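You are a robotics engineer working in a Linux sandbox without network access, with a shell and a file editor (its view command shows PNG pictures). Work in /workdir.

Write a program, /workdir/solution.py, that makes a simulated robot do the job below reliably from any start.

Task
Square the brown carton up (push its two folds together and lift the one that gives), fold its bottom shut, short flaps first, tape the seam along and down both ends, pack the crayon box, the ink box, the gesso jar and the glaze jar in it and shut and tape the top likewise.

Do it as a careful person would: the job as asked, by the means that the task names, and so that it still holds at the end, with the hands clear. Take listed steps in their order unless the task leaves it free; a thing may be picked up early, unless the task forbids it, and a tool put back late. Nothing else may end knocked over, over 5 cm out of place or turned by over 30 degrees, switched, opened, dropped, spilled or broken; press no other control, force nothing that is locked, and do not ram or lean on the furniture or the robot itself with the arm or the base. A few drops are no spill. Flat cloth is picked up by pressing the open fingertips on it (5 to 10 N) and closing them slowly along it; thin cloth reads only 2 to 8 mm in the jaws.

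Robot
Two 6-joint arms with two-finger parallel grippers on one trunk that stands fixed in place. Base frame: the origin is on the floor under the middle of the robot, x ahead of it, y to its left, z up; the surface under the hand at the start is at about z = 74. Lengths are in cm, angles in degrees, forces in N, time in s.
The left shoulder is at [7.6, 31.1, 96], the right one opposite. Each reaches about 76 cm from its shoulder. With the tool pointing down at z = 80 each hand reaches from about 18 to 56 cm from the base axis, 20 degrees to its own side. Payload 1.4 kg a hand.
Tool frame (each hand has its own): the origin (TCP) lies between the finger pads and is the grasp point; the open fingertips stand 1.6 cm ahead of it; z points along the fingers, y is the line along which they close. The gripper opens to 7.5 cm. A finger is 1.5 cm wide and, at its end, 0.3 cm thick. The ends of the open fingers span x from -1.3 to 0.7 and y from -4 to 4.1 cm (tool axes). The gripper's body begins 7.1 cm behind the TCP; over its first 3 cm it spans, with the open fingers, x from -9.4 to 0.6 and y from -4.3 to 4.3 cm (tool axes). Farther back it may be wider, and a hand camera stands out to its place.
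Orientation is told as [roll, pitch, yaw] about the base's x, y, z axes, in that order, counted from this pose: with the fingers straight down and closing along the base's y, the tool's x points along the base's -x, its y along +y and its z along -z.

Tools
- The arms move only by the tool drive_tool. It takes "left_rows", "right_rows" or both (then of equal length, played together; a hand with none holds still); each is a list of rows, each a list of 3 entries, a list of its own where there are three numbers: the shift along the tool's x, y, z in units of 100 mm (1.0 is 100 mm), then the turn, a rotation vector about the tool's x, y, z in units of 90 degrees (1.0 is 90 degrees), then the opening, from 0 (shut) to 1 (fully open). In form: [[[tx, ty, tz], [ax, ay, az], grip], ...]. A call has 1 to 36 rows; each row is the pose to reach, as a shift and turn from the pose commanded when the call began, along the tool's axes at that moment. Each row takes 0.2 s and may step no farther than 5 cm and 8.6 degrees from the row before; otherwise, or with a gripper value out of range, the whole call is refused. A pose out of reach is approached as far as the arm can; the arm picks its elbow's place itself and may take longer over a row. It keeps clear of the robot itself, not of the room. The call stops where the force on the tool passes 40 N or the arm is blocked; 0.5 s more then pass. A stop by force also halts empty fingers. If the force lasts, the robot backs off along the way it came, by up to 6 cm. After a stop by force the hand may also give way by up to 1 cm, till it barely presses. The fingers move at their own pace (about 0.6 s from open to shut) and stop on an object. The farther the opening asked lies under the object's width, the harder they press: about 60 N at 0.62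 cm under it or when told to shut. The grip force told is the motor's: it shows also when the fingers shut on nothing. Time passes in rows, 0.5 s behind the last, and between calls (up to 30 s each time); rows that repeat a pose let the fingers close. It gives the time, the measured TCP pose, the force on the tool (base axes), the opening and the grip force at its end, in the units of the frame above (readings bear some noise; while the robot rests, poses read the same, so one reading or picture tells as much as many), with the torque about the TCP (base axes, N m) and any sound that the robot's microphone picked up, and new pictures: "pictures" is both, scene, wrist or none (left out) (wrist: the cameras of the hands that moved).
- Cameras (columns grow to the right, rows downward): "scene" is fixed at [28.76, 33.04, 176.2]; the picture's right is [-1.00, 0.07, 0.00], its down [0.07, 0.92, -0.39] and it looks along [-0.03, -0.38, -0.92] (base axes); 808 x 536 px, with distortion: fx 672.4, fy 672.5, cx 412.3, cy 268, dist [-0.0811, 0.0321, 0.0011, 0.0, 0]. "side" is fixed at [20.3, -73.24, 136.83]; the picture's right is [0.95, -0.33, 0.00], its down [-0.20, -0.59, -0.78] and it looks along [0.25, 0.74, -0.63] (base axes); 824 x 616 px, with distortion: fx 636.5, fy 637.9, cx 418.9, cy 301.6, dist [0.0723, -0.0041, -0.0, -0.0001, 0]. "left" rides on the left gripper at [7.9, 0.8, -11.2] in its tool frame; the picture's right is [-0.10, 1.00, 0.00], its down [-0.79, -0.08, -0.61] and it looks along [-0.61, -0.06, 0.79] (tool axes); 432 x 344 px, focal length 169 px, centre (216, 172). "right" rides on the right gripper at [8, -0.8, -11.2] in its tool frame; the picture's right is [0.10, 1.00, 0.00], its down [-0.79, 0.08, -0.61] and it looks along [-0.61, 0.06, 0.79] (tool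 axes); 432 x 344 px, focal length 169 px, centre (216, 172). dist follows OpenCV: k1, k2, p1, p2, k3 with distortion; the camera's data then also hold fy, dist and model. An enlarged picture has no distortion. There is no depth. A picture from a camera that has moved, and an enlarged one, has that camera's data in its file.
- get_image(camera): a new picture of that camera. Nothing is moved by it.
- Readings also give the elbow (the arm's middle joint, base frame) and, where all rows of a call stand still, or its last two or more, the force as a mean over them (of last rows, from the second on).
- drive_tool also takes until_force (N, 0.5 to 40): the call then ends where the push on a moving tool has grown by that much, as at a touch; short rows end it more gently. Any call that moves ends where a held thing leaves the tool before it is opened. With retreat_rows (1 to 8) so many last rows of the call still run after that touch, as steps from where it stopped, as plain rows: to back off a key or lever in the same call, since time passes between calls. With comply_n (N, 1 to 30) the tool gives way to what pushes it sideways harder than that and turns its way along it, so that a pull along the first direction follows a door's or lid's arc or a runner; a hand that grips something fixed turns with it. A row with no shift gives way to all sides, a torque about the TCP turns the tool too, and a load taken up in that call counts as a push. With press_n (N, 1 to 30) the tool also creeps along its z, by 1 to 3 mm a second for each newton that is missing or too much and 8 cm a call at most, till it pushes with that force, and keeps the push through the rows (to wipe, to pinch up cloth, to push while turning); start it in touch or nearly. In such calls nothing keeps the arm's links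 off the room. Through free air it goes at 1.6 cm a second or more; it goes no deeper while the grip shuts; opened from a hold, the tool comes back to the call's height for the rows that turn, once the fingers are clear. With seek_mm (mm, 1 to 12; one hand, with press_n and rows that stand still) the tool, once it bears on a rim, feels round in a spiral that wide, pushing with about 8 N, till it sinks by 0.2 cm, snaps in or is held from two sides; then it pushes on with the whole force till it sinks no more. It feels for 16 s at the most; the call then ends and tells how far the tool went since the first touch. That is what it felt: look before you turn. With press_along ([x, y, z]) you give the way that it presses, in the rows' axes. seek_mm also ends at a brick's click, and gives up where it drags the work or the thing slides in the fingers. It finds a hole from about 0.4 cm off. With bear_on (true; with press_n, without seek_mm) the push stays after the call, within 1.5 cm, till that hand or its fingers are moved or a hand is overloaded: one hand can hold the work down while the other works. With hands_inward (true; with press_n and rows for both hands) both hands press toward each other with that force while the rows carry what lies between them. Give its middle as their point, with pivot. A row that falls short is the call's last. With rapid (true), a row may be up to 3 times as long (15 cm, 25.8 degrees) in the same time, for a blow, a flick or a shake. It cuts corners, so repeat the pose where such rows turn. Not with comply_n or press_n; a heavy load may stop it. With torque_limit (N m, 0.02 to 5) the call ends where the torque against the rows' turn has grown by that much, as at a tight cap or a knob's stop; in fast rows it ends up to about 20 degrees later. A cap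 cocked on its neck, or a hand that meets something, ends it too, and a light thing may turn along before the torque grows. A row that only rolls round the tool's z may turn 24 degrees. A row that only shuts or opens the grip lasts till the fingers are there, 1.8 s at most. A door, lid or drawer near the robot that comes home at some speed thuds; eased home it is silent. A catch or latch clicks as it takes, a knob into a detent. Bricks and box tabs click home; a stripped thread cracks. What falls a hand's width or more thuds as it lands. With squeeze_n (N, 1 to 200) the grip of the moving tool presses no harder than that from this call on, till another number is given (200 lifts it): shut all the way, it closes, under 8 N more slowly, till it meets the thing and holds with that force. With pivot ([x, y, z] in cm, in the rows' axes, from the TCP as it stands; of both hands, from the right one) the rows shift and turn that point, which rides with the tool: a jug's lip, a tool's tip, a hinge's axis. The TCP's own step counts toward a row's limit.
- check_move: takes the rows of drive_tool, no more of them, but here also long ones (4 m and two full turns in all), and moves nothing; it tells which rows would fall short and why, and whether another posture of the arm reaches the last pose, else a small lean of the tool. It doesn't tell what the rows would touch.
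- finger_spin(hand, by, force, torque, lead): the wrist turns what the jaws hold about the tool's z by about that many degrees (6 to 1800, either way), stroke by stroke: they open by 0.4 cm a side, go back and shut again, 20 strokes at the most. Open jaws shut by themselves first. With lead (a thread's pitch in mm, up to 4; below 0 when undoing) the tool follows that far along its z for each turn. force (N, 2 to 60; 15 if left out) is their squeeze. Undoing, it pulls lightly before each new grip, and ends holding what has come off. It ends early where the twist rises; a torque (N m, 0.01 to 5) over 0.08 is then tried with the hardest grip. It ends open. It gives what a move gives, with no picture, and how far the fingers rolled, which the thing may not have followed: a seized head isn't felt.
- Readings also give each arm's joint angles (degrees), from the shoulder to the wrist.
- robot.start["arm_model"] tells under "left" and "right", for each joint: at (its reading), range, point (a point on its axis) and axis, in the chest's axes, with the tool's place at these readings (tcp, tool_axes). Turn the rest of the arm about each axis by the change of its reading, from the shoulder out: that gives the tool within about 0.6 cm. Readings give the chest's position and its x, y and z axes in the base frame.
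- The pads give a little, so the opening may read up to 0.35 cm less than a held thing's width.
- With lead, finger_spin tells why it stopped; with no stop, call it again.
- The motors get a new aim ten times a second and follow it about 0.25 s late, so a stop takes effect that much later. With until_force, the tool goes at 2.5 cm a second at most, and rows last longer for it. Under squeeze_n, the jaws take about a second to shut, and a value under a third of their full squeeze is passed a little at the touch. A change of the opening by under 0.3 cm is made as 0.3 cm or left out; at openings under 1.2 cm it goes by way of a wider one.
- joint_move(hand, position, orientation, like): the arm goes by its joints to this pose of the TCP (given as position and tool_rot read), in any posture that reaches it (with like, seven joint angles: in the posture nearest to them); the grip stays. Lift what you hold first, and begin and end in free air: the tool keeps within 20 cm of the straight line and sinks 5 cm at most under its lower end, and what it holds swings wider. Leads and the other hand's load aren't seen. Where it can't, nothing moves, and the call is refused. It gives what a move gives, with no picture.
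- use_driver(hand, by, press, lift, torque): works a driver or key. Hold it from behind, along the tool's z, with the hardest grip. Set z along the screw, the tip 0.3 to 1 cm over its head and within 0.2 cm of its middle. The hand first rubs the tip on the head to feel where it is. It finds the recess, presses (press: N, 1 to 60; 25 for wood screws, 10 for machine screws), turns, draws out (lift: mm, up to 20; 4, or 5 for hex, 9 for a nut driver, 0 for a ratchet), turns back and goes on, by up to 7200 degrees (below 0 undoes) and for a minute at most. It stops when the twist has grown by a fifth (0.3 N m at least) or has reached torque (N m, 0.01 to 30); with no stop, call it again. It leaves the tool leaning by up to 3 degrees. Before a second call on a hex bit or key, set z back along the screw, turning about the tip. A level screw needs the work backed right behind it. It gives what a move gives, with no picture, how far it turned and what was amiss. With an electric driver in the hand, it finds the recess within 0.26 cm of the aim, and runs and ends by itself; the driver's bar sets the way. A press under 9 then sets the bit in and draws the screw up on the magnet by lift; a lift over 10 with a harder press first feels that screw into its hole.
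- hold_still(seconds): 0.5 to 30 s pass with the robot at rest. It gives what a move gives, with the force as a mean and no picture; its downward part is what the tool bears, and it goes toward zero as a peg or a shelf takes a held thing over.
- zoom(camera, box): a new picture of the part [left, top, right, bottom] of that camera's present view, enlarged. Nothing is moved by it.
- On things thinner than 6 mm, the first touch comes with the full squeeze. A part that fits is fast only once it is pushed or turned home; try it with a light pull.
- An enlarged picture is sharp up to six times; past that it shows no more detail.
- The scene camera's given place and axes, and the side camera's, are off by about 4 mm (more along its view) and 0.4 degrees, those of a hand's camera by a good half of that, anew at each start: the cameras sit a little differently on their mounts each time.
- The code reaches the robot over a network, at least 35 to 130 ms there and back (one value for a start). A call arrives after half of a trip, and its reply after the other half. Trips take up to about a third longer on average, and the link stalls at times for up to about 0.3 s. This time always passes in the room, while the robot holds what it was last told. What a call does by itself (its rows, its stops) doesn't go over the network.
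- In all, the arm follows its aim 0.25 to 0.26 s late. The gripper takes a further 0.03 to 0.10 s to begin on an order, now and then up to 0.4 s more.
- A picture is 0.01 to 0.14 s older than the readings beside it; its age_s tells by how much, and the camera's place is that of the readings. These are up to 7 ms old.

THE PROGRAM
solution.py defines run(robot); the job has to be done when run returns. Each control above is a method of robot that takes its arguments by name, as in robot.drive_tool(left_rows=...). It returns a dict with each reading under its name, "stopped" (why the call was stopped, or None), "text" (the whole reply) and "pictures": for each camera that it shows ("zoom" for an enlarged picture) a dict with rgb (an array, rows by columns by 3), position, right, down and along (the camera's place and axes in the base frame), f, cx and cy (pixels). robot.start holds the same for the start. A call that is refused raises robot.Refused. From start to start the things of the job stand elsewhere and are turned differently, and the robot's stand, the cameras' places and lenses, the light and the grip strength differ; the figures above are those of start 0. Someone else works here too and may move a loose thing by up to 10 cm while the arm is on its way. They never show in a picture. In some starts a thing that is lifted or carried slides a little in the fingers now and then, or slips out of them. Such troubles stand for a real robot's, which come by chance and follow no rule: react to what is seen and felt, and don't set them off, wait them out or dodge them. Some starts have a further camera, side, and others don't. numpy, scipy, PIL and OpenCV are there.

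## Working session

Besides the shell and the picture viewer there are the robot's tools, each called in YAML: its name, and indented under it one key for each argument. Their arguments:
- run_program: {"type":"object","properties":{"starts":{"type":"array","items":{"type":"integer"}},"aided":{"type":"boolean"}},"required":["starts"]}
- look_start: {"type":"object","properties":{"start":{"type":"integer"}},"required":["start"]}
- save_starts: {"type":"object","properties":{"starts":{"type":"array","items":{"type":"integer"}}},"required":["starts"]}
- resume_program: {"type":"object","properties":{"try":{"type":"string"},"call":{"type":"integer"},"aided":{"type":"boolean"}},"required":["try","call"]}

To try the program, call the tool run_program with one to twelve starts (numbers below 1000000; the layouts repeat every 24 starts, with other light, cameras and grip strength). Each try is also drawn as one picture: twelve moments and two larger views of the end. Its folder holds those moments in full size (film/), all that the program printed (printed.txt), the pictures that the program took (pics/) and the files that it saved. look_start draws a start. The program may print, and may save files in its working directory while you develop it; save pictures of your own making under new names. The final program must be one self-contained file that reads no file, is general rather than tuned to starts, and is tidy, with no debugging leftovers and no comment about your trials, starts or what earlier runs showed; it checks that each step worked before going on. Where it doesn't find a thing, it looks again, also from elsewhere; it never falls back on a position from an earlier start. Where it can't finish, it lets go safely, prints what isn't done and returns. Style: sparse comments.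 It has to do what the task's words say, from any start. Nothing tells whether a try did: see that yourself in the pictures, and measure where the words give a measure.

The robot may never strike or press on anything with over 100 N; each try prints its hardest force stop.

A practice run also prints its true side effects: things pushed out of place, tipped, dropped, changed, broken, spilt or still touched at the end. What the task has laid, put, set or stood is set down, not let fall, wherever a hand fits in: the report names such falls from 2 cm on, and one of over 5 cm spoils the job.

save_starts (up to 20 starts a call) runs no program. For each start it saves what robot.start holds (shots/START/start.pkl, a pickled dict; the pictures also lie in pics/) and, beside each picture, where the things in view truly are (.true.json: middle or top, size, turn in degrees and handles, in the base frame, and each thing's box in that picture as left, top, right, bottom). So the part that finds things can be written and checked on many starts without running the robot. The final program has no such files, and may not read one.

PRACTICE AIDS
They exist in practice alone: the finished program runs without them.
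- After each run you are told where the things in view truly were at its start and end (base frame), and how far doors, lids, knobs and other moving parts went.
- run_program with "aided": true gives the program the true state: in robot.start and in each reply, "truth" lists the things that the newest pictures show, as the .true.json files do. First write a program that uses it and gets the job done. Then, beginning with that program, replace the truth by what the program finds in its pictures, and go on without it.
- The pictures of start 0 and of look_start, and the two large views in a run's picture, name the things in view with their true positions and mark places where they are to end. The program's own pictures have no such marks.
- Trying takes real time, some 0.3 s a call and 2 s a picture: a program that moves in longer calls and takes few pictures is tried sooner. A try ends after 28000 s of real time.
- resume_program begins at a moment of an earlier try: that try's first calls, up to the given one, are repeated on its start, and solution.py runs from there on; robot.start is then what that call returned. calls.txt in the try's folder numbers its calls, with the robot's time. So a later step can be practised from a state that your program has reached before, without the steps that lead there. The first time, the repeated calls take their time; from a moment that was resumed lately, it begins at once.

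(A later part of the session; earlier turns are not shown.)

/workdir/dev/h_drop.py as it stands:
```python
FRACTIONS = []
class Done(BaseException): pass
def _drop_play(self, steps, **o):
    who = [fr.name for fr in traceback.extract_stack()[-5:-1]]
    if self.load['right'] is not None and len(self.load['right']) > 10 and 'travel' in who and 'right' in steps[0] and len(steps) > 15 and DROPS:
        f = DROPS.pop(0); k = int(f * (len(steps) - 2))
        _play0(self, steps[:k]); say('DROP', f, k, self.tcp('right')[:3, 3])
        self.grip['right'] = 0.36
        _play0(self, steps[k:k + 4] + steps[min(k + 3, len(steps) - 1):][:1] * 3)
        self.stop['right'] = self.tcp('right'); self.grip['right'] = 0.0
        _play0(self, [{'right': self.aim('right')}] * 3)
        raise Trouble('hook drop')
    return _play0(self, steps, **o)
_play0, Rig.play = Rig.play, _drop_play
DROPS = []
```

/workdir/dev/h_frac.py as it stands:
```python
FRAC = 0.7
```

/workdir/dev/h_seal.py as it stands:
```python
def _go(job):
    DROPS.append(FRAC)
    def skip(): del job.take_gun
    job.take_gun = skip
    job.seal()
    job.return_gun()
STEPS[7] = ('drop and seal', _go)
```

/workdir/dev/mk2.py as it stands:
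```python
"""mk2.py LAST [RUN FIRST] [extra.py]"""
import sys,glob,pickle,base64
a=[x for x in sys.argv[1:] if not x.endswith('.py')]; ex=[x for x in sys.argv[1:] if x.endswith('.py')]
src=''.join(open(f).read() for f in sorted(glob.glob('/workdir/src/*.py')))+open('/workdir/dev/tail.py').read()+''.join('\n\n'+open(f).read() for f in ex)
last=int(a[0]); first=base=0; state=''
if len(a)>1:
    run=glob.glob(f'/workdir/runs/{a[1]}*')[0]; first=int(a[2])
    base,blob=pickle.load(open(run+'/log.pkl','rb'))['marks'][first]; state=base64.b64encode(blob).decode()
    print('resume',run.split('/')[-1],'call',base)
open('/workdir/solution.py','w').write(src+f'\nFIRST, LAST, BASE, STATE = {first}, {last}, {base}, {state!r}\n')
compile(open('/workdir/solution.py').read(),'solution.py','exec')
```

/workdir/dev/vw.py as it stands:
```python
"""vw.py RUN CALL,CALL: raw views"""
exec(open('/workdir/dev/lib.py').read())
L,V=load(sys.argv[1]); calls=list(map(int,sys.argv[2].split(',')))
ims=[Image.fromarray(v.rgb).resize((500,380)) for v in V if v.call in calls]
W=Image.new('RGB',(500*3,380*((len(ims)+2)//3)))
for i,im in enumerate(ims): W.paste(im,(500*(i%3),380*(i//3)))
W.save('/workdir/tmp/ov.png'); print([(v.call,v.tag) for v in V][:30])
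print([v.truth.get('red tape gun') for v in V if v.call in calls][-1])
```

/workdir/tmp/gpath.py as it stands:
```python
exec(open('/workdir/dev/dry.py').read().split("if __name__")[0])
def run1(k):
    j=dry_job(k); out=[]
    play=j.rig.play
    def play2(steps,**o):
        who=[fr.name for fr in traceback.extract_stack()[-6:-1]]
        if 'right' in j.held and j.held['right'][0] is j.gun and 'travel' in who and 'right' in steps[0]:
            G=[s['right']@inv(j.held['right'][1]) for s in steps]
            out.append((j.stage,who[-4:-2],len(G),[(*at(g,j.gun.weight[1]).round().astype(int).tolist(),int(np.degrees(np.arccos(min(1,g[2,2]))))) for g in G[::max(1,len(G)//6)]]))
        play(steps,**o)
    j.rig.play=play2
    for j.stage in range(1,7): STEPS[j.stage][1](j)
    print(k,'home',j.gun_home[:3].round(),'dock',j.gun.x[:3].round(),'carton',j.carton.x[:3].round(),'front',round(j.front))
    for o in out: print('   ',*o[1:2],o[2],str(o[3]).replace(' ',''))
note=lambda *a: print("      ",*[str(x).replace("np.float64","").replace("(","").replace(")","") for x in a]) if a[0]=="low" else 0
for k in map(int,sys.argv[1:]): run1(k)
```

```bash
cd /workdir; export OMP_NUM_THREADS=1; time python3 tmp/gpath.py 2 3 1 2>&1 | cut -c1-330
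```

```text
       low -4, -6, 6
2 home [ 60. -46.   4.] dock [ 52. -39.  36.] carton [ 46. -16.  50.] front 38
    ['tape', 'hover'] 30 [(52,-43,86,5),(55,-47,91,35),(57,-52,97,63),(59,-53,100,80),(60,-45,98,82),(62,-36,98,86)]
    ['sd2', 'set_down'] 33 [(48,-19,115,88),(46,-27,114,80),(45,-32,111,68),(45,-36,106,53),(46,-39,101,37),(48,-42,95,20),(51,-42,86,3)]
       low 4, -9, 3
3 home [ 54. -40.  -0.] dock [ 49. -35.  36.] carton [ 41. -16.  45.] front 33
    ['tape', 'hover'] 29 [(48,-38,86,5),(51,-42,90,29),(52,-47,94,53),(54,-53,100,75),(54,-49,100,82),(55,-43,99,84),(56,-37,98,87),(57,-32,98,90)]
    ['sd2', 'set_down'] 33 [(44,-20,115,88),(47,-28,112,80),(48,-34,108,68),(49,-37,103,53),(50,-40,98,37),(50,-41,93,20),(48,-38,86,3)]
       low 4, -6, 0
       low 0, -6, 6
1 home [ 53. -46.  -4.] dock [ 46. -39.  36.] carton [ 41. -16.  45.] front 33
    ['tape', 'hover'] 33 [(45,-42,85,3),(50,-44,87,19),(52,-44,89,36),(54,-43,91,52),(56,-41,93,67),(58,-38,96,79),(57,-33,98,88)]
    ['sd2', 'set_down'] 33 [(43,-19,116,88),(43,-27,114,79),(43,-32,111,67),(43,-36,106,53),(44,-39,101,37),(44,-42,95,20),(44,-41,86,3)]
real	0m7.271s
user	0m7.241s
sys	0m0.028s
```

```bash
cd /workdir; echo "FRAC = 0.6" > dev/h_frac.py; python3 dev/mk2.py 7 075_start509 7 dev/h_drop.py dev/h_frac.py dev/h_seal.py
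```

```text
resume 075_start509 call 166
```

resume_program:
  try: "075_start509"
  call: 166
  aided: true

```text
start 509: the program ran to its end; ended at 598 s after 90 calls; force stops 0; side effects: none; picture: runs/081_start509/film.png
truly, at the start (base frame, cm): brown carton middle [44.8, -12.9, 74.2], turned -94.0 degrees; crayon box middle [39.3, 12.2, 75.2], turned -84.0 degrees; brown carton inside top [40.4, -12.6, 82.3], turned -94.0 degrees; ink box middle [53.3, 8.0, 75.8], turned -96.0 degrees; gesso jar middle [31.4, 13.4, 76.0], turned -171.0 degrees; glaze jar middle [49.9, 17.7, 76.0], turned 16.0 degrees; brown carton front bottom flap middle [35.7, -12.2, 74.2], turned to 0.0 degrees (shut 90.0, open 0.0); brown carton left bottom flap middle [36.4, -9.2, 74.8], turned to 0.0 degrees (shut 90.0, open 0.0); brown carton back bottom flap middle [34.5, -28.1, 75.1], turned to 0.0 degrees (shut 90.0, open 0.0); brown carton left wall middle [45.1, -9.9, 74.8], turned to 2.0 degrees (shut 90.0, open 0.0); brown carton right bottom flap middle [34.6, -31.2, 74.5], turned to -0.0 degrees (shut 90.0, open 0.0); brown carton back wall middle [43.6, -28.9, 75.1], turned to 178.0 degrees (shut 90.0, open 0.0); brown carton right wall middle [43.4, -31.9, 74.5], turned to 2.0 degrees (shut 90.0, open 0.0); brown carton left top flap middle [53.8, -10.6, 74.8], turned to 0.0 degrees (shut 90.0, open 0.0); brown carton front top flap middle [53.9, -13.6, 74.2], turned to 0.0 degrees (shut 90.0, open 0.0); brown carton back top flap middle [52.7, -29.6, 75.1], turned to 0.0 degrees (shut 90.0, open 0.0)
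truly, at the end (base frame, cm): brown carton middle [34.1, -22.4, 87.1], turned -45.0 degrees; crayon box middle [39.3, 12.2, 75.2], turned -84.0 degrees; brown carton inside top [39.9, -16.7, 91.6], turned -45.0 degrees; ink box middle [53.3, 8.0, 75.8], turned -96.0 degrees; gesso jar middle [31.4, 13.4, 76.0], turned -171.0 degrees; glaze jar middle [49.9, 17.7, 76.0], turned 16.0 degrees; easel top rail middle [45.0, -59.5, 74.7], turned 0.0 degrees; red tape gun middle [45.6, -49.1, 76.9], turned -1.0 degrees; easel mast middle [45.4, -65.0, 74.6], turned -90.0 degrees; ledge peg middle [32.5, -79.0, 75.8], turned -90.0 degrees; easel upright middle [45.5, -70.0, 74.7], turned -90.0 degrees; easel upright middle [45.5, -75.0, 74.7], turned -90.0 degrees; ledge peg middle [32.5, -83.5, 75.8], turned -90.0 degrees; brown carton front bottom flap middle [37.0, -19.6, 92.2], turned to 90.2 degrees (shut 90.0, open 0.0); brown carton right bottom flap middle [44.9, -21.7, 91.8], turned to 90.0 degrees (shut 90.0, open 0.0); brown carton front top flap middle [34.2, -22.3, 78.0], turned to 1.9 degrees (shut 90.0, open 0.0)
truly, parts that move: brown carton front bottom flap turns from 90 (shut) to 0 (open) degrees: 0 at the start, -1.4 to 90.3 on the way, 90.2 at the end; brown carton left bottom flap turns from 90 (shut) to 0 (open) degrees: 0 at the start, 0 to 116.4 on the way, 90 at the end; brown carton back bottom flap turns from 90 (shut) to 0 (open) degrees: 0 at the start, -1.6 to 90.3 on the way, 90.3 at the end; brown carton left wall turns from 90 (shut) to 0 (open) degrees: 2 at the start, 2 to 135 on the way, 89.8 at the end; brown carton right bottom flap turns from 90 (shut) to 0 (open) degrees: -0 at the start, -0 to 117.6 on the way, 90 at the end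; brown carton back wall turns from 90 (shut) to 0 (open) degrees: 178 at the start, 45 to 178 on the way, 90.2 at the end; brown carton right wall turns from 90 (shut) to 0 (open) degrees: 2 at the start, 2 to 135 on the way, 89.8 at the end; brown carton left top flap turns from 90 (shut) to 0 (open) degrees: 0 at the start, 0 to 0 on the way, -0 at the end
ok 256 598 186
```

```bash
cd /workdir; cut -c1-230 runs/081_start509/notes.txt | head -70
```

```text
#166 t390 == 7 drop and seal
#167 t393    . low (4, -6, 0)
#168 t398 DROP 0.60 18 [ 56.35 -47.89  96.09]
#170 t401 PRINT Trying again: hook drop.
#170 t401    . low (0, -3, 0)
#181 t423   see carton [ 39.9  -16.2   44.25  74.05  90.4   42.    70.    38.    70.  ] q 0.41 3 true [ 40.1  -16.45  87.1 ] axis [0. 0. 1.] age 0 corner 89.70 yaw -45.00 tilt 90 {'right bottom': 86, 'front bottom': 36, 'left bott
#185 t438   see tape gun [ 47.5  -39.42  29.2   74.05] q 0.72 2 handle [ 37.77 -47.84] true [ 37.5 -48.3  76.9] 29.00 0
#188 t440   see tape gun [ 47.5  -39.42  29.2   74.05] q 0.71 2 handle [ 37.77 -47.84] true [ 37.5 -48.3  76.9] 29.00 0
#195 t456    . low (0, -9, 3)
#198 t463   see carton [ 39.9  -16.2   44.25  74.05  91.    42.    70.    42.    70.  ] q 0.37 2 true [ 40.1  -16.45  87.1 ] axis [0. 0. 1.] age 0 corner 89.70 yaw -45.00 tilt 90 {'right bottom': 86, 'front bottom': 36, 'left bott
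#201 t463    . gauge [ 0.1   0.15  0.    0.15 -0.6   0.75 -0.4 ] [0.72 0.09 0.81] 3
#204 t472    . hold [-0.04  5.37 -0.08]
#206 t477    . set [-13.22  -7.05] 
#207 t480    . rolled [-13.17  -0.7 ] rip, rip
#209 t486    . set [-9.96  1.25] rip
#210 t490    . rolled [-3.6   1.29] rip, rip
#213 t498    . hold [6.53 8.9  0.  ]
#215 t510    . rolled [9.65 1.63] rip, rip, rip, riprip, rip, rip
#217 t516    . set [12.46 -1.97] rip
#218 t519    . rolled [12.42 -6.57] rip
#223 t526    . cut 8 snap
#227 t539    . low (4, -6, 3)
#238 t566   see carton [ 39.75 -16.2   43.35  74.05  88.8   90.    90.    90.    90.  ] q 0.36 3 true [ 39.95 -16.65  87.1 ] axis [0. 0. 1.] age 0 corner 89.80 yaw -45.00 tilt 90 {'right bottom': 90, 'front bottom': 90, 'left bott
#240 t572   poor fit carton [ 39.6  -16.4   43.65  74.05  88.6   90.    90.    90.    90.  ] 0.27
#240 t572   poor fit carton [ 39.95 -16.4   43.05  74.05  88.4   90.    90.    90.    90.  ] 0.00
#240 t572    . tape [0.78 0.74 0.75 0.75 0.75 0.74 0.77 0.66 0.65 0.63 0.51]
#244 t581   see tape gun [ 47.9  -39.42  28.8   74.05] q 0.68 2 handle [ 38.11 -47.77] true [ 37.9 -48.2  76.9] 29.00 0
#254 t594   see tape gun [ 49.15 -47.9    0.    74.05] q 0.66 2 handle [ 36.55 -50.5 ] true [ 36.2 -50.7  76.9] -1.00 0
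```

```bash
cd /workdir; sed -i "s/= 0.36/= 0.48/" dev/h_drop.py; echo "FRAC = 0.6" > dev/h_frac.py; python3 dev/mk2.py 7 075_start509 7 dev/h_drop.py dev/h_frac.py dev/h_seal.py; cat > dev/nn.sh <<'EOF'
#!/bin/bash
r=$(ls -d /workdir/runs/* | tail -1); echo $r
grep -v "see carton\|\. set\|\. rolled\|\. hold\|\. low\|poor fit carton" $r/notes.txt | cut -c1-${2:-200} | head -${1:-40}
EOF
chmod +x dev/nn.sh
```

```text
resume 075_start509 call 166
```

resume_program:
  try: "075_start509"
  call: 166
  aided: true

```text
start 509: the program ran to its end; ended at 601 s after 92 calls; force stops 0; side effects: none; picture: runs/082_start509/film.png
truly, at the start (base frame, cm): brown carton middle [44.8, -12.9, 74.2], turned -94.0 degrees; crayon box middle [39.3, 12.2, 75.2], turned -84.0 degrees; brown carton inside top [40.4, -12.6, 82.3], turned -94.0 degrees; ink box middle [53.3, 8.0, 75.8], turned -96.0 degrees; gesso jar middle [31.4, 13.4, 76.0], turned -171.0 degrees; glaze jar middle [49.9, 17.7, 76.0], turned 16.0 degrees; brown carton front bottom flap middle [35.7, -12.2, 74.2], turned to 0.0 degrees (shut 90.0, open 0.0); brown carton left bottom flap middle [36.4, -9.2, 74.8], turned to 0.0 degrees (shut 90.0, open 0.0); brown carton back bottom flap middle [34.5, -28.1, 75.1], turned to 0.0 degrees (shut 90.0, open 0.0); brown carton left wall middle [45.1, -9.9, 74.8], turned to 2.0 degrees (shut 90.0, open 0.0); brown carton right bottom flap middle [34.6, -31.2, 74.5], turned to -0.0 degrees (shut 90.0, open 0.0); brown carton back wall middle [43.6, -28.9, 75.1], turned to 178.0 degrees (shut 90.0, open 0.0); brown carton right wall middle [43.4, -31.9, 74.5], turned to 2.0 degrees (shut 90.0, open 0.0); brown carton left top flap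 middle [53.8, -10.6, 74.8], turned to 0.0 degrees (shut 90.0, open 0.0); brown carton front top flap middle [53.9, -13.6, 74.2], turned to 0.0 degrees (shut 90.0, open 0.0); brown carton back top flap middle [52.7, -29.6, 75.1], turned to 0.0 degrees (shut 90.0, open 0.0)
truly, at the end (base frame, cm): brown carton middle [34.1, -22.4, 87.1], turned -45.0 degrees; crayon box middle [39.3, 12.2, 75.2], turned -84.0 degrees; brown carton inside top [39.9, -16.7, 91.6], turned -45.0 degrees; ink box middle [53.3, 8.0, 75.8], turned -96.0 degrees; gesso jar middle [31.4, 13.4, 76.0], turned -171.0 degrees; glaze jar middle [49.9, 17.7, 76.0], turned 16.0 degrees; easel top rail middle [45.0, -59.5, 74.7], turned 0.0 degrees; red tape gun middle [45.5, -49.0, 76.9], turned -1.0 degrees; easel mast middle [45.4, -65.0, 74.6], turned -90.0 degrees; ledge peg middle [32.5, -79.0, 75.8], turned -90.0 degrees; easel upright middle [45.5, -70.0, 74.7], turned -90.0 degrees; easel upright middle [45.5, -75.0, 74.7], turned -90.0 degrees; ledge peg middle [32.5, -83.5, 75.8], turned -90.0 degrees; brown carton front bottom flap middle [37.0, -19.6, 92.2], turned to 90.2 degrees (shut 90.0, open 0.0); brown carton front top flap middle [34.2, -22.3, 78.0], turned to 1.9 degrees (shut 90.0, open 0.0); brown carton right bottom flap middle [44.9, -21.7, 91.8], turned to 90.0 degrees (shut 90.0, open 0.0)
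truly, parts that move: brown carton front bottom flap turns from 90 (shut) to 0 (open) degrees: 0 at the start, 0 to 90.3 on the way, 90.2 at the end; brown carton left bottom flap turns from 90 (shut) to 0 (open) degrees: 0 at the start, 0 to 90 on the way, 90 at the end; brown carton back bottom flap turns from 90 (shut) to 0 (open) degrees: 0 at the start, 0 to 90.3 on the way, 90.3 at the end; brown carton left wall turns from 90 (shut) to 0 (open) degrees: 2 at the start, 2 to 89.8 on the way, 89.8 at the end; brown carton right bottom flap turns from 90 (shut) to 0 (open) degrees: -0 at the start, -0 to 90 on the way, 90 at the end; brown carton back wall turns from 90 (shut) to 0 (open) degrees: 178 at the start, 90.2 to 178 on the way, 90.2 at the end; brown carton right wall turns from 90 (shut) to 0 (open) degrees: 2 at the start, 2 to 89.8 on the way, 89.8 at the end; brown carton left top flap turns from 90 (shut) to 0 (open) degrees: 0 at the start, 0 to 0 on the way, -0 at the end
ok 258 601 191
```

```bash
cd /workdir; dev/nn.sh
```

```text
/workdir/runs/082_start509
#166 t390 == 7 drop and seal
#168 t398 DROP 0.60 18 [ 56.35 -47.89  96.09]
#170 t401 PRINT Trying again: hook drop.
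#185 t438   see tape gun [ 50.15 -33.52  38.    74.05] q 0.72 2 handle [ 41.82 -43.33] true [ 41.6 -43.8  76.9] 38.00 0
#188 t441   see tape gun [ 50.15 -33.47  37.8   74.05] q 0.71 2 handle [ 41.78 -43.25] true [ 41.6 -43.8  76.9] 38.00 0
#202 t464    . gauge [ 0.3   0.15 -0.1   0.75 -2.1   0.45 -4.6 ] [0.64 0.16 0.8 ] 3
#224 t528    . cut 8 snap
#241 t573    . tape [0.79 0.73 0.73 0.74 0.71 0.73 0.76 0.64 0.63 0.57 0.46]
#245 t582   see tape gun [ 50.2  -33.07  41.    74.05] q 0.68 2 handle [ 42.39 -43.3 ] true [ 42.2 -43.9  76.9] 41.00 0
#256 t598   see tape gun [ 49.1  -47.85   0.2   74.05] q 0.66 2 handle [ 36.51 -50.49] true [ 36.1 -50.7  76.9] -1.00 0
```

```bash
cd /workdir; sed -i "s/= 0.48/= 0.9/" dev/h_drop.py; echo "FRAC = 0.55" > dev/h_frac.py; python3 dev/mk2.py 7 075_start509 7 dev/h_drop.py dev/h_frac.py dev/h_seal.py
```

```text
resume 075_start509 call 166
```

resume_program:
  try: "075_start509"
  call: 166
  aided: true

```text
start 509: the program ran to its end; ended at 1001 s after 270 calls; force stops 0; side effects: none; picture: runs/083_start509/film.png
truly, at the start (base frame, cm): brown carton middle [44.8, -12.9, 74.2], turned -94.0 degrees; crayon box middle [39.3, 12.2, 75.2], turned -84.0 degrees; brown carton inside top [40.4, -12.6, 82.3], turned -94.0 degrees; ink box middle [53.3, 8.0, 75.8], turned -96.0 degrees; gesso jar middle [31.4, 13.4, 76.0], turned -171.0 degrees; glaze jar middle [49.9, 17.7, 76.0], turned 16.0 degrees; brown carton front bottom flap middle [35.7, -12.2, 74.2], turned to 0.0 degrees (shut 90.0, open 0.0); brown carton left bottom flap middle [36.4, -9.2, 74.8], turned to 0.0 degrees (shut 90.0, open 0.0); brown carton back bottom flap middle [34.5, -28.1, 75.1], turned to 0.0 degrees (shut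 90.0, open 0.0); brown carton left wall middle [45.1, -9.9, 74.8], turned to 2.0 degrees (shut 90.0, open 0.0); brown carton right bottom flap middle [34.6, -31.2, 74.5], turned to -0.0 degrees (shut 90.0, open 0.0); brown carton back wall middle [43.6, -28.9, 75.1], turned to 178.0 degrees (shut 90.0, open 0.0); brown carton right wall middle [43.4, -31.9, 74.5], turned to 2.0 degrees (shut 90.0, open 0.0); brown carton left top flap middle [53.8, -10.6, 74.8], turned to 0.0 degrees (shut 90.0, open 0.0); brown carton front top flap middle [53.9, -13.6, 74.2], turned to 0.0 degrees (shut 90.0, open 0.0); brown carton back top flap middle [52.7, -29.6, 75.1], turned to 0.0 degrees (shut 90.0, open 0.0)
truly, at the end (base frame, cm): brown carton middle [34.2, -22.2, 87.1], turned -45.0 degrees; crayon box middle [39.3, 12.2, 75.2], turned -84.0 degrees; brown carton inside top [40.1, -16.5, 91.6], turned -45.0 degrees; ink box middle [53.3, 8.0, 75.8], turned -96.0 degrees; gesso jar middle [31.4, 13.4, 76.0], turned -171.0 degrees; glaze jar middle [49.9, 17.7, 76.0], turned 16.0 degrees; brown carton front bottom flap middle [36.0, -20.5, 95.5], turned to 36.9 degrees (shut 90.0, open 0.0); brown carton left bottom flap middle [35.1, -11.4, 92.1], turned to 86.2 degrees (shut 90.0, open 0.0); brown carton back bottom flap middle [44.0, -12.7, 95.2], turned to 42.3 degrees (shut 90.0, open 0.0); brown carton right bottom flap middle [45.1, -21.5, 92.1], turned to 86.7 degrees (shut 90.0, open 0.0); brown carton back wall middle [45.9, -10.7, 87.1], turned to 90.3 degrees (shut 90.0, open 0.0); brown carton right wall middle [48.0, -24.4, 87.1], turned to 89.7 degrees (shut 90.0, open 0.0); brown carton front top flap middle [34.3, -22.2, 78.0], turned to 0.3 degrees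 (shut 90.0, open 0.0); brown carton right top flap middle [47.9, -24.4, 78.4], turned to -0.0 degrees (shut 90.0, open 0.0); leaflet middle [68.4, -16.4, 87.3], turned -91.0 degrees; red tape gun middle [60.7, -52.4, 78.9], turned 127.0 degrees
truly, parts that move: brown carton front bottom flap turns from 90 (shut) to 0 (open) degrees: 0 at the start, 0 to 36.9 on the way, 36.9 at the end; brown carton left bottom flap turns from 90 (shut) to 0 (open) degrees: 0 at the start, 0 to 86.2 on the way, 86.2 at the end; brown carton back bottom flap turns from 90 (shut) to 0 (open) degrees: 0 at the start, 0 to 42.3 on the way, 42.3 at the end; brown carton left wall turns from 90 (shut) to 0 (open) degrees: 2 at the start, 2 to 89.7 on the way, 89.7 at the end; brown carton right bottom flap turns from 90 (shut) to 0 (open) degrees: -0 at the start, -0 to 86.7 on the way, 86.7 at the end; brown carton back wall turns from 90 (shut) to 0 (open) degrees: 178 at the start, 90.3 to 178 on the way, 90.3 at the end; brown carton right wall turns from 90 (shut) to 0 (open) degrees: 2 at the start, 2 to 89.7 on the way, 89.7 at the end; brown carton left top flap turns from 90 (shut) to 0 (open) degrees: 0 at the start, 0 to 0 on the way, -0 at the end
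FAILED 7 Trouble('it did not work in several tries')
```

```bash
cd /workdir; dev/nn.sh
```

```text
/workdir/runs/083_start509
#166 t390 == 7 drop and seal
#168 t398 DROP 0.55 17 [ 55.88 -48.71  95.51]
#170 t401 PRINT Trying again: hook drop.
#175 t406   poor fit tape gun [ 56.87 -48.84  20.8   74.05] 0.05
#175 t406   poor fit tape gun [ 59.72 -50.49 135.6   74.05] 0.11
#175 t406    . fallen [(array([ 56.87, -48.84,  20.8 ,  74.05]), 0.04909592080373995), (array([ 59.72, -50.49, 135.6 ,  74.05]), 0.10850810008815165)]
#179 t424   poor fit tape gun [  73.82  -45.44 -107.4    74.05] 0.03
#179 t424   poor fit tape gun [ 71.92 -44.04 -14.8   74.05] 0.12
#179 t424    . fallen [(array([  73.82,  -45.44, -107.4 ,   74.05]), 0.015928201788061033), (array([ 71.92, -44.04, -14.8 ,  74.05]), 0.07055683377935175)]
#183 t442   poor fit tape gun [ 56.72 -50.14 111.6   74.05] 0.13
#183 t442   poor fit tape gun [ 56.82 -49.84 138.2   74.05] 0.14
#183 t442    . fallen [(array([ 56.72, -50.14, 111.6 ,  74.05]), 0.13214062454275619), (array([ 56.82, -49.84, 138.2 ,  74.05]), 0.13892229321758026)]
#186 t442   poor fit tape gun [ 56.82 -50.04  22.2   74.05] 0.12
#190 t460   poor fit tape gun [ 55.97 -49.14  10.4   74.05] 0.06
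#194 t464   poor fit tape gun [ 62.97 -51.29   0.4   74.05] 0.12
#198 t468   poor fit tape gun [ 56.42 -49.69   8.4   74.05] 0.11
#199 t468   poor fit tape gun [ 57.6  -50.     4.4   74.05] 0.08
#199 t468   poor fit tape gun [ 96.95  50.9  -83.2   74.05] -0.16
#199 t468   poor fit tape gun [ 61.4  -58.95  -0.2   74.05] 0.13
#199 t468   poor fit tape gun [ 62.15 -54.2    6.6   74.05] 0.10
#204 t481   poor fit tape gun [ 57.45 -50.25   1.2   74.05] 0.11
#204 t481   poor fit tape gun [ 96.8   52.65 162.4   74.05] -0.20
#204 t481   poor fit tape gun [ 61.4  -58.95  -0.2   74.05] 0.13
#204 t481   poor fit tape gun [ 62.15 -54.2    6.6   74.05] 0.10
#204 t481   poor fit tape gun [ 91.6  -54.6  140.8   74.05] -0.01
#204 t481   poor fit tape gun [52.15  8.6   1.6  74.05] -0.00
#204 t481   poor fit tape gun [11.45 34.05 93.6  74.05] -0.03
#204 t481   poor fit tape gun [ 54.35   7.2  102.4   74.05] 0.04
#207 t493   poor fit tape gun [ 96.8   52.65 162.4   74.05] -0.20
#207 t493   poor fit tape gun [ 57.3  -50.8   -1.2   74.05] 0.10
#207 t493   poor fit tape gun [ 61.65 -59.05  -0.4   74.05] 0.16
#207 t493   poor fit tape gun [ 91.6  -54.6  140.8   74.05] -0.00
#207 t493   poor fit tape gun [ 18.45  32.25 -84.8   74.05] -0.07
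#207 t493   poor fit tape gun [  64.    -60.5  -119.8    74.05] -0.00
#207 t493   poor fit tape gun [ 65.9  -54.5   -4.8   74.05] 0.06
#207 t493   poor fit tape gun [51.8   8.55  1.2  74.05] 0.02
#207 t493   poor fit tape gun [ 54.35   7.2  102.6   74.05] 0.06
#207 t493   poor fit tape gun [ 96.   -70.9  121.8   74.05] 0.05
#207 t493   poor fit tape gun [12.05 39.5  91.2  74.05] 0.02
#207 t493   poor fit tape gun [ 56.5  -49.7    6.    74.05] 0.10
```

```bash
cd /workdir; python3 dev/vw.py 083_start509 173,174,175,177,178,179 | tail -1
```

```text
{'name': 'red tape gun', 'centre': [60.7, -52.4, 78.9], 'size': [30.7, 12.5, 5.8], 'yaw': 127.0, 'tilt': 90, 'foot_top_z': [67.6, 90.3], 'handles': [[66.2, -59.9, 77.2]], 'call': 179}
```

View /workdir/tmp/ov.png

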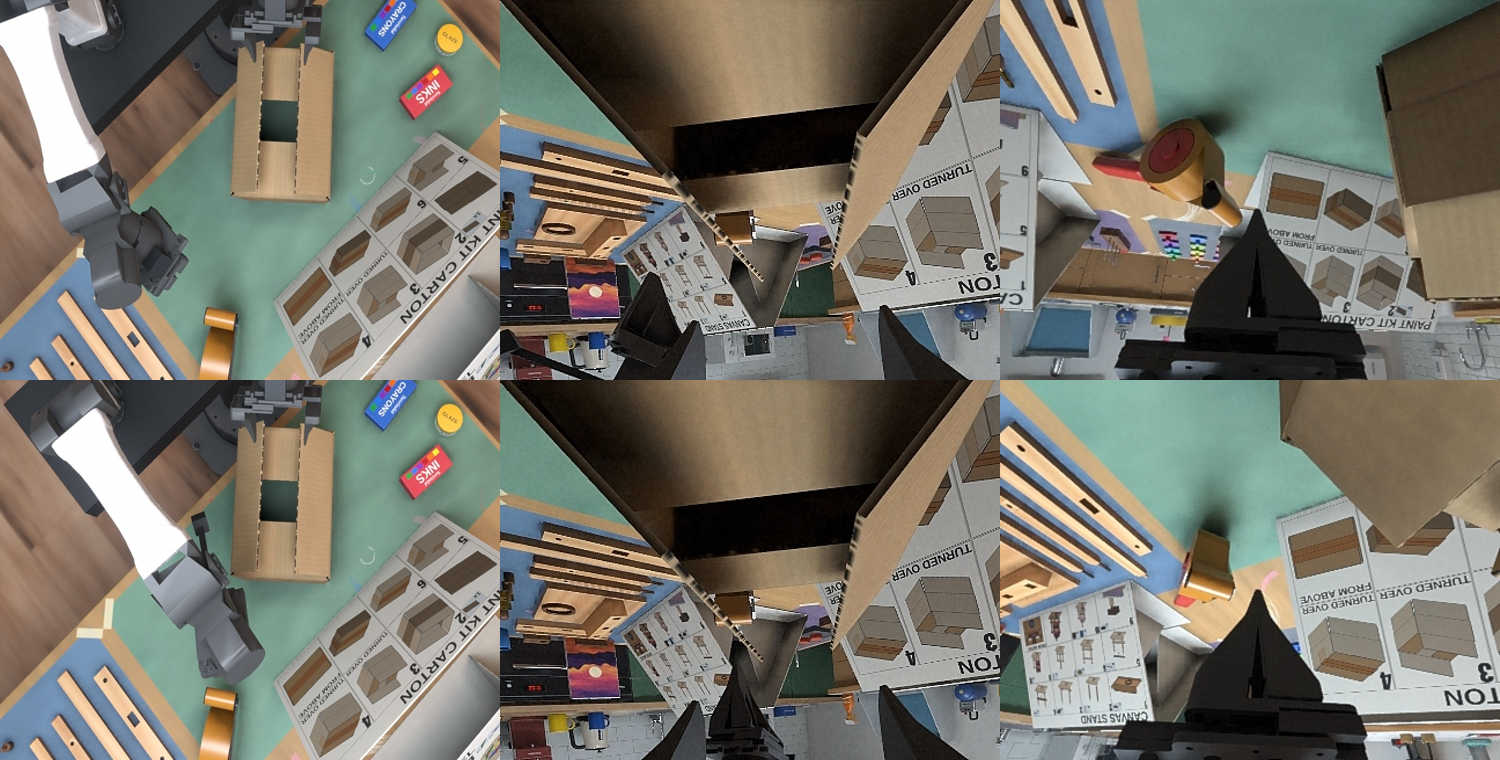

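```bash
cd /workdir; cat src/e_things.py; sed -n '/^def tool/,/^class Arm/p' src/a_geometry.py; grep -n "def merit" -B1 -A14 src/f_bench.py; grep -n "def blocks" -A12 src/f_bench.py; grep -n "def fit" -A10 src/f_bench.py
```

```text
# ---------------------------------------------------------------- the things

class Thing:
    """Something that rests on the table. Its state `x` begins with x, y, yaw and the table's height.

    `width` is what the jaws read on it, `balls` cover it, and `weight` is a force with the point where it acts.
    """

    def __init__(self, name, solids, colour, top, spin, width=0.0, balls=None, weight=(1.0, ZERO), rest=np.eye(4)):
        self.name, self.solids, self.colour, self.top, self.spin = name, solids, colour, top, spin
        self.width, self.balls, self.weight, self.rest = width, balls, weight, rest
        self.length = max((np.ptp(solid.edges[:, 0]) for solid in solids), default=0)
        self.x = np.zeros(4)
        self.steps = [1, 1, spin, 0]

    def frame(self, x=None):
        x = self.x if x is None else x
        return level([x[0], x[1], x[3]], x[2])

    def parts(self, x=None):
        return [(solid, self.frame(x) @ self.rest) for solid in self.solids]

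    def shape(self, x=None, screens=()):
        return Shape(self.parts(x), screens)

    def fit(self, views, reach, turn, screens=(), steps=None):
        """The state near the known one that suits the pictures best, and how well it does."""
        build = lambda x: self.shape(x, screens)
        views = clearest(build(self.x), views, 5)
        x = sweep(build, self.x, views[:3], reach, turn if self.spin else 0, self.spin or 1)
        x = refine(build, x, views, steps or self.steps)
        edge, colour, sight = build(x).quality(views)
        return x, edge * (sight > 0.25) + 0.25 * min(colour, 0)


def box(name, size, colour):
    """The ways in which a box can rest: flat, and on its side."""
    ways = []
    for half in np.array([size, np.take(size, [0, 2, 1])]) / 2:
        balls = beads(half * [-0.6, 0, 1], half * [0.6, 0, 1], half[1:].max(), 3)
        ways.append(Thing(name, [slab(half * [-1, -1, 0], half * [1, 1, 2], colour, 0.5)], colour, 2 * half[2], 10, 2 * half[1], balls))
    return ways


def jar(name, colour):
    """The ways in which a jar can rest: upright, and on its side."""
    return [Thing(name, [drum((0, 0), 2.5, 0, 4, colour, 0.5)], colour, 4.0, 0, 5.0, np.array([(0, 0, 2, 2.7)])),
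            Thing(name, [drum((0, 0), 2.5, -2, 2, None, 0.5)], colour, 5.0, 10, 4.0, np.array([(0, 0, 2.5, 2.7)]),
                  rest=pose(2.5 * EZ, rot(EX, 90)))]


class Leaflet(Thing):
    def __init__(self):
        super().__init__('leaflet', [slab((0, -21, -0.3), (30.2, 21, 0), None, 1.5)], None, 26.2, 3)

    def frame(self, x=None):
        return super().frame(x) @ pose(R=rot(EY, -60))


# The tape gun as it lies, from under the middle of its roll; x runs from the handle toward the roller.
HANDLE, ROLLER, ROLLER_RADIUS = np.array([-12.6, -2.6, 2.8]), np.array([10.55, -6.0, 2.8]), 1.15


def tape_gun():
    """The ways in which the gun can rest: on its plate, and overturned."""
    solids = [slab(HANDLE - [6.4, 0.98, 1.55], HANDLE + [6.4, 0.98, 1.7], 'red', 0.7), drum((0, 0), 5.35, 0.4, 5.2, 'tape', 0.7),
              drum((0, 0), 3.77, 0.3, 5.3, 'red', 0.7), drum(ROLLER[:2], ROLLER_RADIUS, 0.35, 5.25, 'dark', 0.5)]
    balls = np.array([(x, -2.6, 2.8, 2.0) for x in (-17.4, -14.6, -11.6, -8.6, -5.6)]
                     + [(3 * cos(a), 3 * sin(a), 2.8, 2.9) for a in range(0, 360, 52)]
                     + [(*p, z, 1.5) for p in ((6.4, -4.1), (6.4, -1.6), (10.3, -5.6)) for z in (1.3, 4.2)] + [(9.4, -3.4, 1.1, 1.1)])
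    plate = Solid([(-7.75, -4.1), (10.3, -6.3), (10.9, -5.7), (2.8, 1.35), (-7.75, 1.35)], 0, 0.25, None, 0.7)
    return [Thing('tape gun', solids + more, 'red', 5.3, 4, 2.0, carried(rest, balls), (4.8, at(rest, [-2.6, -1.1, 2.8])), rest)
            for more, rest in (([], np.eye(4)), ([plate], pose(5.75 * EZ, rot(EY, -4) @ rot(EX, 180))))]


def goods():
    return [box('crayon box', (10.5, 5.0, 2.4), 'blue'), box('ink box', (9.5, 4.5, 3.6), 'red'),
            jar('gesso jar', 'white'), jar('glaze jar', 'yellow')]


def ways_of(thing):
    return next(ways for ways in [tape_gun(), *goods()] if ways[0].name == thing.name)


LENGTH, WIDTH, HEIGHT, FLAP, BOARD = 22.0, 16.0, 10.1, 8.0, 0.35
FAR, RIGHT, NEAR, LEFT = range(4)
SHORT, LONG = (LEFT, RIGHT), (NEAR, FAR)
WALLS = {size: slab((0, -HEIGHT / 2, 0), (size, HEIGHT / 2, BOARD), 'card', 1.0) for size in (LENGTH, WIDTH)}
FLAPS = {size: slab((0.3, 0, 0), (size - 0.3, FLAP, BOARD), 'card', 1.0) for size in (LENGTH, WIDTH)}


class Carton(Thing):
    """Its state goes on with the corner's angle (90 is square) and how far each upper flap is folded in.

    While it lies on its side, the flaps that point away from the robot count as the upper ones.
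    """

    def __init__(self):
        super().__init__('carton', [], 'card', 1.0, 3)
        self.x = np.array([0, 0, 0, 0, 2.0, 0, 0, 0, 0])
        self.lying, self.lower = True, np.zeros(4)
        self.steps = [1, 1, 3, 0, 4, 0, 0, 0, 0]

    def frame(self, x=None):
        """About its middle: y along it, z through it toward the upper flaps."""
        x = self.x if x is None else x
        if self.lying:
            return super().frame(x) @ pose((BOARD + WIDTH / 2 * sin(x[4])) * EZ, rot(EY, 90))
        return super().frame(x) @ pose((HEIGHT / 2 + max(BOARD, FLAP * cos(self.lower[FAR]))) * EZ)

    def rim(self, spot=()):
        return self.frame(np.r_[spot, self.x[len(spot):]]) @ pose(HEIGHT / 2 * EZ)

    def parts(self, x=None):
        x = self.x if x is None else x
        across = np.array([-sin(x[4]), -cos(x[4]), 0]) * WIDTH
        T, start, parts = self.frame(x), (LENGTH * EY - across) / 2, []
        for side, size, up, down in zip((-LENGTH * EY, across, LENGTH * EY, -across), (LENGTH, WIDTH) * 2, x[5:], self.lower):
            wall = T @ pose(start, np.column_stack([unit(side), -EZ, np.cross(EZ, unit(side))]))
            hinge = HEIGHT / 2 - (BOARD if size == WIDTH else 0)
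            parts += [(WALLS[size], wall), (FLAPS[size], wall @ pose([0, hinge, 0], rot(EX, -down))),
                      (FLAPS[size], wall @ pose([size, -hinge, 0], rot(EZ, 180) @ rot(EX, -up)))]
            start = start + side
        return parts

    def bent(self, flaps, angle):
        """Its shape with some upper flaps at another angle."""
        x = self.x.copy()
        x[[5 + flap for flap in flaps]] = angle
        return self.shape(x)

    def scan(self, views, flaps, angles):
        """Sets these upper flaps to whichever of the angles suits the pictures best."""
        self.x[[5 + flap for flap in flaps]] = max(angles, key=lambda angle: self.bent(flaps, angle).explains(views))

    def tip_over(self):
        if self.lying:
            self.x[4:], self.lower = [180 - self.x[4], *self.lower], self.x[5:].copy()
        self.lying = not self.lying
def tool(p, yaw=0.0, pitch=0.0, roll=0.0, twist=0.0, point=(0, 0, 0)):
    """The tool with its `point` at p; from straight down, pitch points it ahead and roll to the left."""
    R = rot(EZ, yaw) @ rot(EY, -pitch) @ rot(EX, roll) @ DOWN @ rot(EZ, twist)
    return pose(p - R @ point, R)


def carried(T, balls):
    return np.column_stack([at(T, balls[:, :3]), balls[:, 3]])


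def beads(a, b, radius, count):
    return np.column_stack([np.linspace(a, b, count), np.full(count, radius)])


def ball_gap(A, B):
    return (norm(A[:, None, :3] - B[None, :, :3]) - A[:, None, 3] - B[None, :, 3]).min()


class Block:
    """A box to keep clear of."""

    def __init__(self, T, low, high):
        self.back, self.low, self.high = inv(T), np.array(low, float), np.array(high, float)

    def gap(self, balls):
        P = at(self.back, balls[:, :3])
        out = np.maximum(self.low - P, P - self.high)
        return (norm(np.maximum(out, 0)) + np.minimum(out.max(1), 0) - balls[:, 3]).min()


# ---------------------------------------------------------------- arms

FINGER = np.array([(0, 0.15, 1.1, 0.55), (-0.6, 0.4, -0.6, 1.0), (-0.8, 0.7, -2.6, 1.3), (-3.0, 0.7, -2.8, 1.2),
                   (-1.0, 1.2, -5.2, 1.6), (-5.0, 1.0, -4.8, 1.5), (-8.2, 1.2, -6.2, 1.7)])
PALM = np.array([(x, y, -8.2, 2.0) for x in (-7.6, -4.4, -1.2) for y in (-2.6, 2.6)]
                + [(-4.4, 0, -12, 3.2), (-4.4, 0, -16.6, 3.8), (8.5, 0, -12, 2.4), (5, 0, -13.2, 1.2), (1.5, 0, -14, 1.2)])
SPAN = 7.5
TIP = np.array([0, 0, 1.6])


def hand_balls(grip):
    finger = FINGER + [0, grip * SPAN / 2, 0, 0]
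    return np.vstack([finger, finger * [1, -1, 1, 1], PALM])


class Arm:
107-
108:    def merit(self, side, poses, blocks, grip=0.0, other=None, load=None):
109-        """The least room, in cm, that these poses leave to the blocks and to the joints' ends."""
110-        arm = self.rig.arm[side]
111-        return min(min(arm.margin(q) / 3 - 1, self.rig.clearance(side, q, blocks, other, grip, load)) for q in map(arm.joints, poses))
112-
113-    def travel(self, side, T):
114-        self.rig.travel(side, T, self.blocks())
115-
116-    def watch(self, side, target, home, slants=(45, 35, 55, 25), glance=0):
117-        """Takes a hand to where its camera sees the target from about the bearing `home`, by `glance` to its left."""
118-        rig, blocks, other = self.rig, self.blocks(), self.rig.balls(OTHER[side]) + [0, 0, 0, 5]
119-        options = [tool(target + far * rot(EZ, way) @ rot(EY, slant)[:, 2], way + 180 - glance, slant - 14, point=rig.mount[side][:3, 3])
120-                   for way in home + np.array([0, 20, -20, 45, -45, 75, -75]) for slant in slants for far in (40, 34, 46, 28)]
121-        room, T = best(options, lambda T: self.merit(side, [T], blocks, rig.grip[side], other), 3)
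122-        self.travel(side, T if room > 0 else PARK[side])
92:    def blocks(self, carton=True):
93-        """What a travelling hand keeps clear of: the table with all that is low, the leaflet and the carton."""
94-        if not self.leaflet.x[3]:
95-            return UNSEEN
96-        K = self.carton.frame()
97-        outline = at(inv(K), self.carton.shape().edges)
98-        blocks = [Block(np.eye(4), [self.front - 3, -100, 0], [150, 100, self.table + 5]), self.board()]
99-        return blocks + [Block(K, outline.min(0), outline.max(0))] * carton
100-
101-    def board(self):
102-        return Block(self.leaflet.frame(), [0, -21, -25], [30.2, 21, 0])
103-
104-    def neighbours(self, *others):
65:    def fit(self, thing, views, reach, turn):
66-        """Like the thing's own fit, but minding what hides it, where the others are and where the mat ends."""
67-        x, quality = thing.fit(views, reach, turn, self.carton.parts() if self.carton in self.others(thing) else [])
68-        alone = all(norm(x[:2] - other.x[:2]) > 3 for other in self.others(thing) if other is not self.carton)
69-        return x, quality * alone * (1 if self.inland(x) > -5 else 0.6)
70-
71-    def discover(self, thing, views):
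72-        """Seeks a thing all over the table, by its colour first."""
73-        middle = np.array([self.front + 16, -15, self.table])
74-        for attempt in range(3):
75-            votes, grid = colour_plan(views, thing.colour, self.table + thing.top)
```

```bash
cd /workdir; sed -n '/^class Solid/,$p' src/b_view.py | head -150
```

```text
class Solid:
    """A convex prism with points strewn along its edges and over its ends."""

    def __init__(self, outline, z0, z1, colour, step):
        A = np.array(outline, float)
        D = np.roll(A, -1, 0) - A
        out = unit(np.column_stack([D[:, 1], -D[:, 0], np.zeros(len(A))]))
        self.planes = np.vstack([np.column_stack([out, -(out[:, :2] * A).sum(1)]), [0, 0, 1, -z1], [0, 0, -1, z0]])
        lines = [(np.r_[a, z], np.r_[d, 0]) for a, d in zip(A, D) for z in (z0, z1)]
        if len(A) == 4:
            lines += [(np.r_[a, z0], (z1 - z0) * EZ) for a in A]
        edges = [(a + s * d, unit(d)) for a, d in lines for n in [round(norm(d) / step + 0.1)] for s in (np.arange(n) + 0.5) / n]
        self.edges, self.along = np.array(edges).transpose(1, 0, 2)
        low, high = A.min(0), A.max(0)
        counts = np.ceil((high - low) / (2 * step)).astype(int)
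        grid = low + (high - low) * (np.array(list(np.ndindex(*counts))) + 0.5) / counts
        grid = grid[(grid @ self.planes[:-2, :2].T + self.planes[:-2, 3] < -0.1).all(1)]
        self.faces = np.array([np.r_[p, z] for p in grid for z in (z0, z1)] if colour else []).reshape(-1, 3)
        self.colour = colour


def slab(low, high, colour, step):
    return Solid([low[:2], (high[0], low[1]), high[:2], (low[0], high[1])], low[2], high[2], colour, step)


def drum(middle, radius, z0, z1, colour, step):
    turns = np.linspace(0, 360, max(8, round(6 * radius / step)), endpoint=False)
    return Solid(np.array(middle) + radius * np.column_stack([cos(turns), sin(turns)]), z0, z1, colour, step)


class Shape:
    """Placed solids, to be compared with pictures."""

    def __init__(self, parts, screens=()):
        self.edges = np.vstack([at(T, solid.edges) for solid, T in parts])
        self.along = np.vstack([solid.along @ T[:3, :3].T for solid, T in parts])
        self.faces = np.vstack([at(T, solid.faces) for solid, T in parts])
        self.colours = np.array([solid.colour for solid, _ in parts for _ in solid.faces])
        planes = [solid.planes @ inv(T) for solid, T in [*parts, *screens]]
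        self.planes, self.firsts = np.vstack(planes), np.cumsum([0] + [len(p) for p in planes[:-1]])
        self.middle = self.edges.mean(0)

    def gap(self, balls):
        outside = self.planes[:, :3] @ balls[:, :3].T + self.planes[:, 3:]
        return (np.maximum.reduceat(outside, self.firsts) - balls[:, 3]).min()

    def visible(self, P, eye):
        outside = self.planes[:, :3] @ P.T + self.planes[:, 3:] + 0.04
        rate = self.planes[:, :3] @ (eye - P).T
        reach = -outside / np.where(rate == 0, 1e-9, rate)
        enter = np.maximum.reduceat(np.where(rate < 0, reach, 0), self.firsts)
        leave = np.minimum.reduceat(np.where(rate >= 0, reach, 1), self.firsts)
        return (np.maximum(enter, 0) >= np.minimum(leave, 1)).all(0)

    def matches(self, view, blur, shifts):
        """The edge points in sight, how much of an edge each stands for, and for each shift how well each is matched."""
        seen = self.visible(self.edges, view.eye)
        P, scale = self.edges[seen], view.scale(self.middle)
        if not len(P):
            return P, np.zeros(0), np.zeros((len(shifts), 0)), np.zeros((len(shifts), 0))
        run = (view.pixels(P + 0.01 * self.along[seen]) - view.pixels(P)) / (0.01 * scale)
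        angle = 2 * np.arctan2(run[:, 1], run[:, 0])
        found = view.sample(view.edges(blur * scale), P + shifts[:, None])
        return (P, np.minimum(1, 1.5 * norm(run)), found[..., 0] * np.cos(angle) + found[..., 1] * np.sin(angle),
                view.sample(view.unhidden(), P + shifts[:, None]))

    def compare(self, view, blur, shifts=np.zeros((1, 3))):
        """For each shift: the match of edges, that of colours, and the share of the shape that is in sight."""
        _, weight, match, sight = self.matches(view, blur, shifts)
        colour, seen = np.zeros(len(shifts)), self.visible(self.faces, view.eye)
        for name in set(self.colours[seen]):
            P = self.faces[seen & (self.colours == name)]
            colour = colour + view.sample(view.colour(name), P + shifts[:, None]).sum(1) / len(self.faces)
        return np.array([match @ weight / len(self.edges), colour, sight @ weight / len(self.edges)])

    def explains(self, views):
        """The length of the pictures' edges that it accounts for, each counted once, less what it wrongly expects."""
        total = 0.0
        for view in views:
            P, _, match, sight = self.matches(view, 0.25, np.zeros((1, 3)))
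            uv = view.pixels(P) / view.scale(self.middle)
            total += ((match - 0.3 * sight) / np.maximum(1 - norm(uv[:, None] - uv), 0).sum(1)).sum()
        return total

    def score(self, views, blur, shifts=np.zeros((1, 3))):
        return sum([1, 0.5, -0.15] @ self.compare(view, blur, shifts) * min(1, view.scale(self.middle) / 7) for view in views)

    def quality(self, views):
        """The share of the edges in sight that is found, likewise of the colour, and how much is in sight."""
        edge, colour, sight = sum(self.compare(view, 0.15)[:, 0] for view in views)
        return edge / max(sight, 1e-3), colour / max(sight, 1e-3), sight


def clearest(shape, views, count):
    worth = lambda view: shape.compare(view, 0.4)[2, 0] * min(view.scale(shape.middle), 9) * unit(view.eye - shape.middle)[2]
    return sorted(views, key=worth, reverse=True)[:count]


def sweep(build, guess, views, reach, turn, turn_step):
    """The best place (x, y, yaw, ...) on a grid round the guess."""
    line = np.arange(-round(reach / 0.7), round(reach / 0.7) + 1) * 0.7
    shifts = np.array([(x, y, 0) for x in line for y in line if x * x + y * y <= (reach + 0.5) ** 2])
    best = (-np.inf, None)
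    for yaw in np.arange(-round(turn / turn_step), round(turn / turn_step) + 1) * turn_step:
        x = np.array(guess, float)
        x[2] += yaw
        scores = build(x).score(views, 0.5, shifts)
        x[:2] += shifts[scores.argmax(), :2]
        best = max(best, (scores.max(), x), key=lambda entry: entry[0])
    return best[1]


def refine(build, guess, views, steps, blurs=(0.4, 0.2, 0.1)):
    """Climbs to the best match, one parameter at a time; a step of 0 leaves a parameter alone."""
    x = np.array(guess, float)
    for blur in blurs:
        best = build(x).score(views, blur)[0]
        for size in (blur, blur / 2):
            for _ in range(5):
                before = best
                for move in np.diag(np.array(steps, float) * size)[np.flatnonzero(steps)]:
                    for trial in (x + move, x - move):
                        score = build(trial).score(views, blur)[0]
                        if score > best:
                            best, x = score, trial
                            break
                if best == before:
                    break
    return x


def colour_plan(views, name, z):
    """How far the views agree on a colour at height z, on a grid of 1 cm. Also gives the grid's points."""
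    X, Y = np.mgrid[15:95, -80:50]
    P = np.dstack([X, Y, np.full(X.shape, z)])
    steep = [np.clip(-unit(P - view.eye)[..., 2], 0, 1) ** 2 for view in views]
    votes = sum(view.sample(view.colour(name), P) * w for view, w in zip(views, steep))
    voters = sum(view.sample(view.unhidden(), P) * w for view, w in zip(views, steep))
    return (votes + voters) / 2 / (voters + 0.1), P[..., :2]
```

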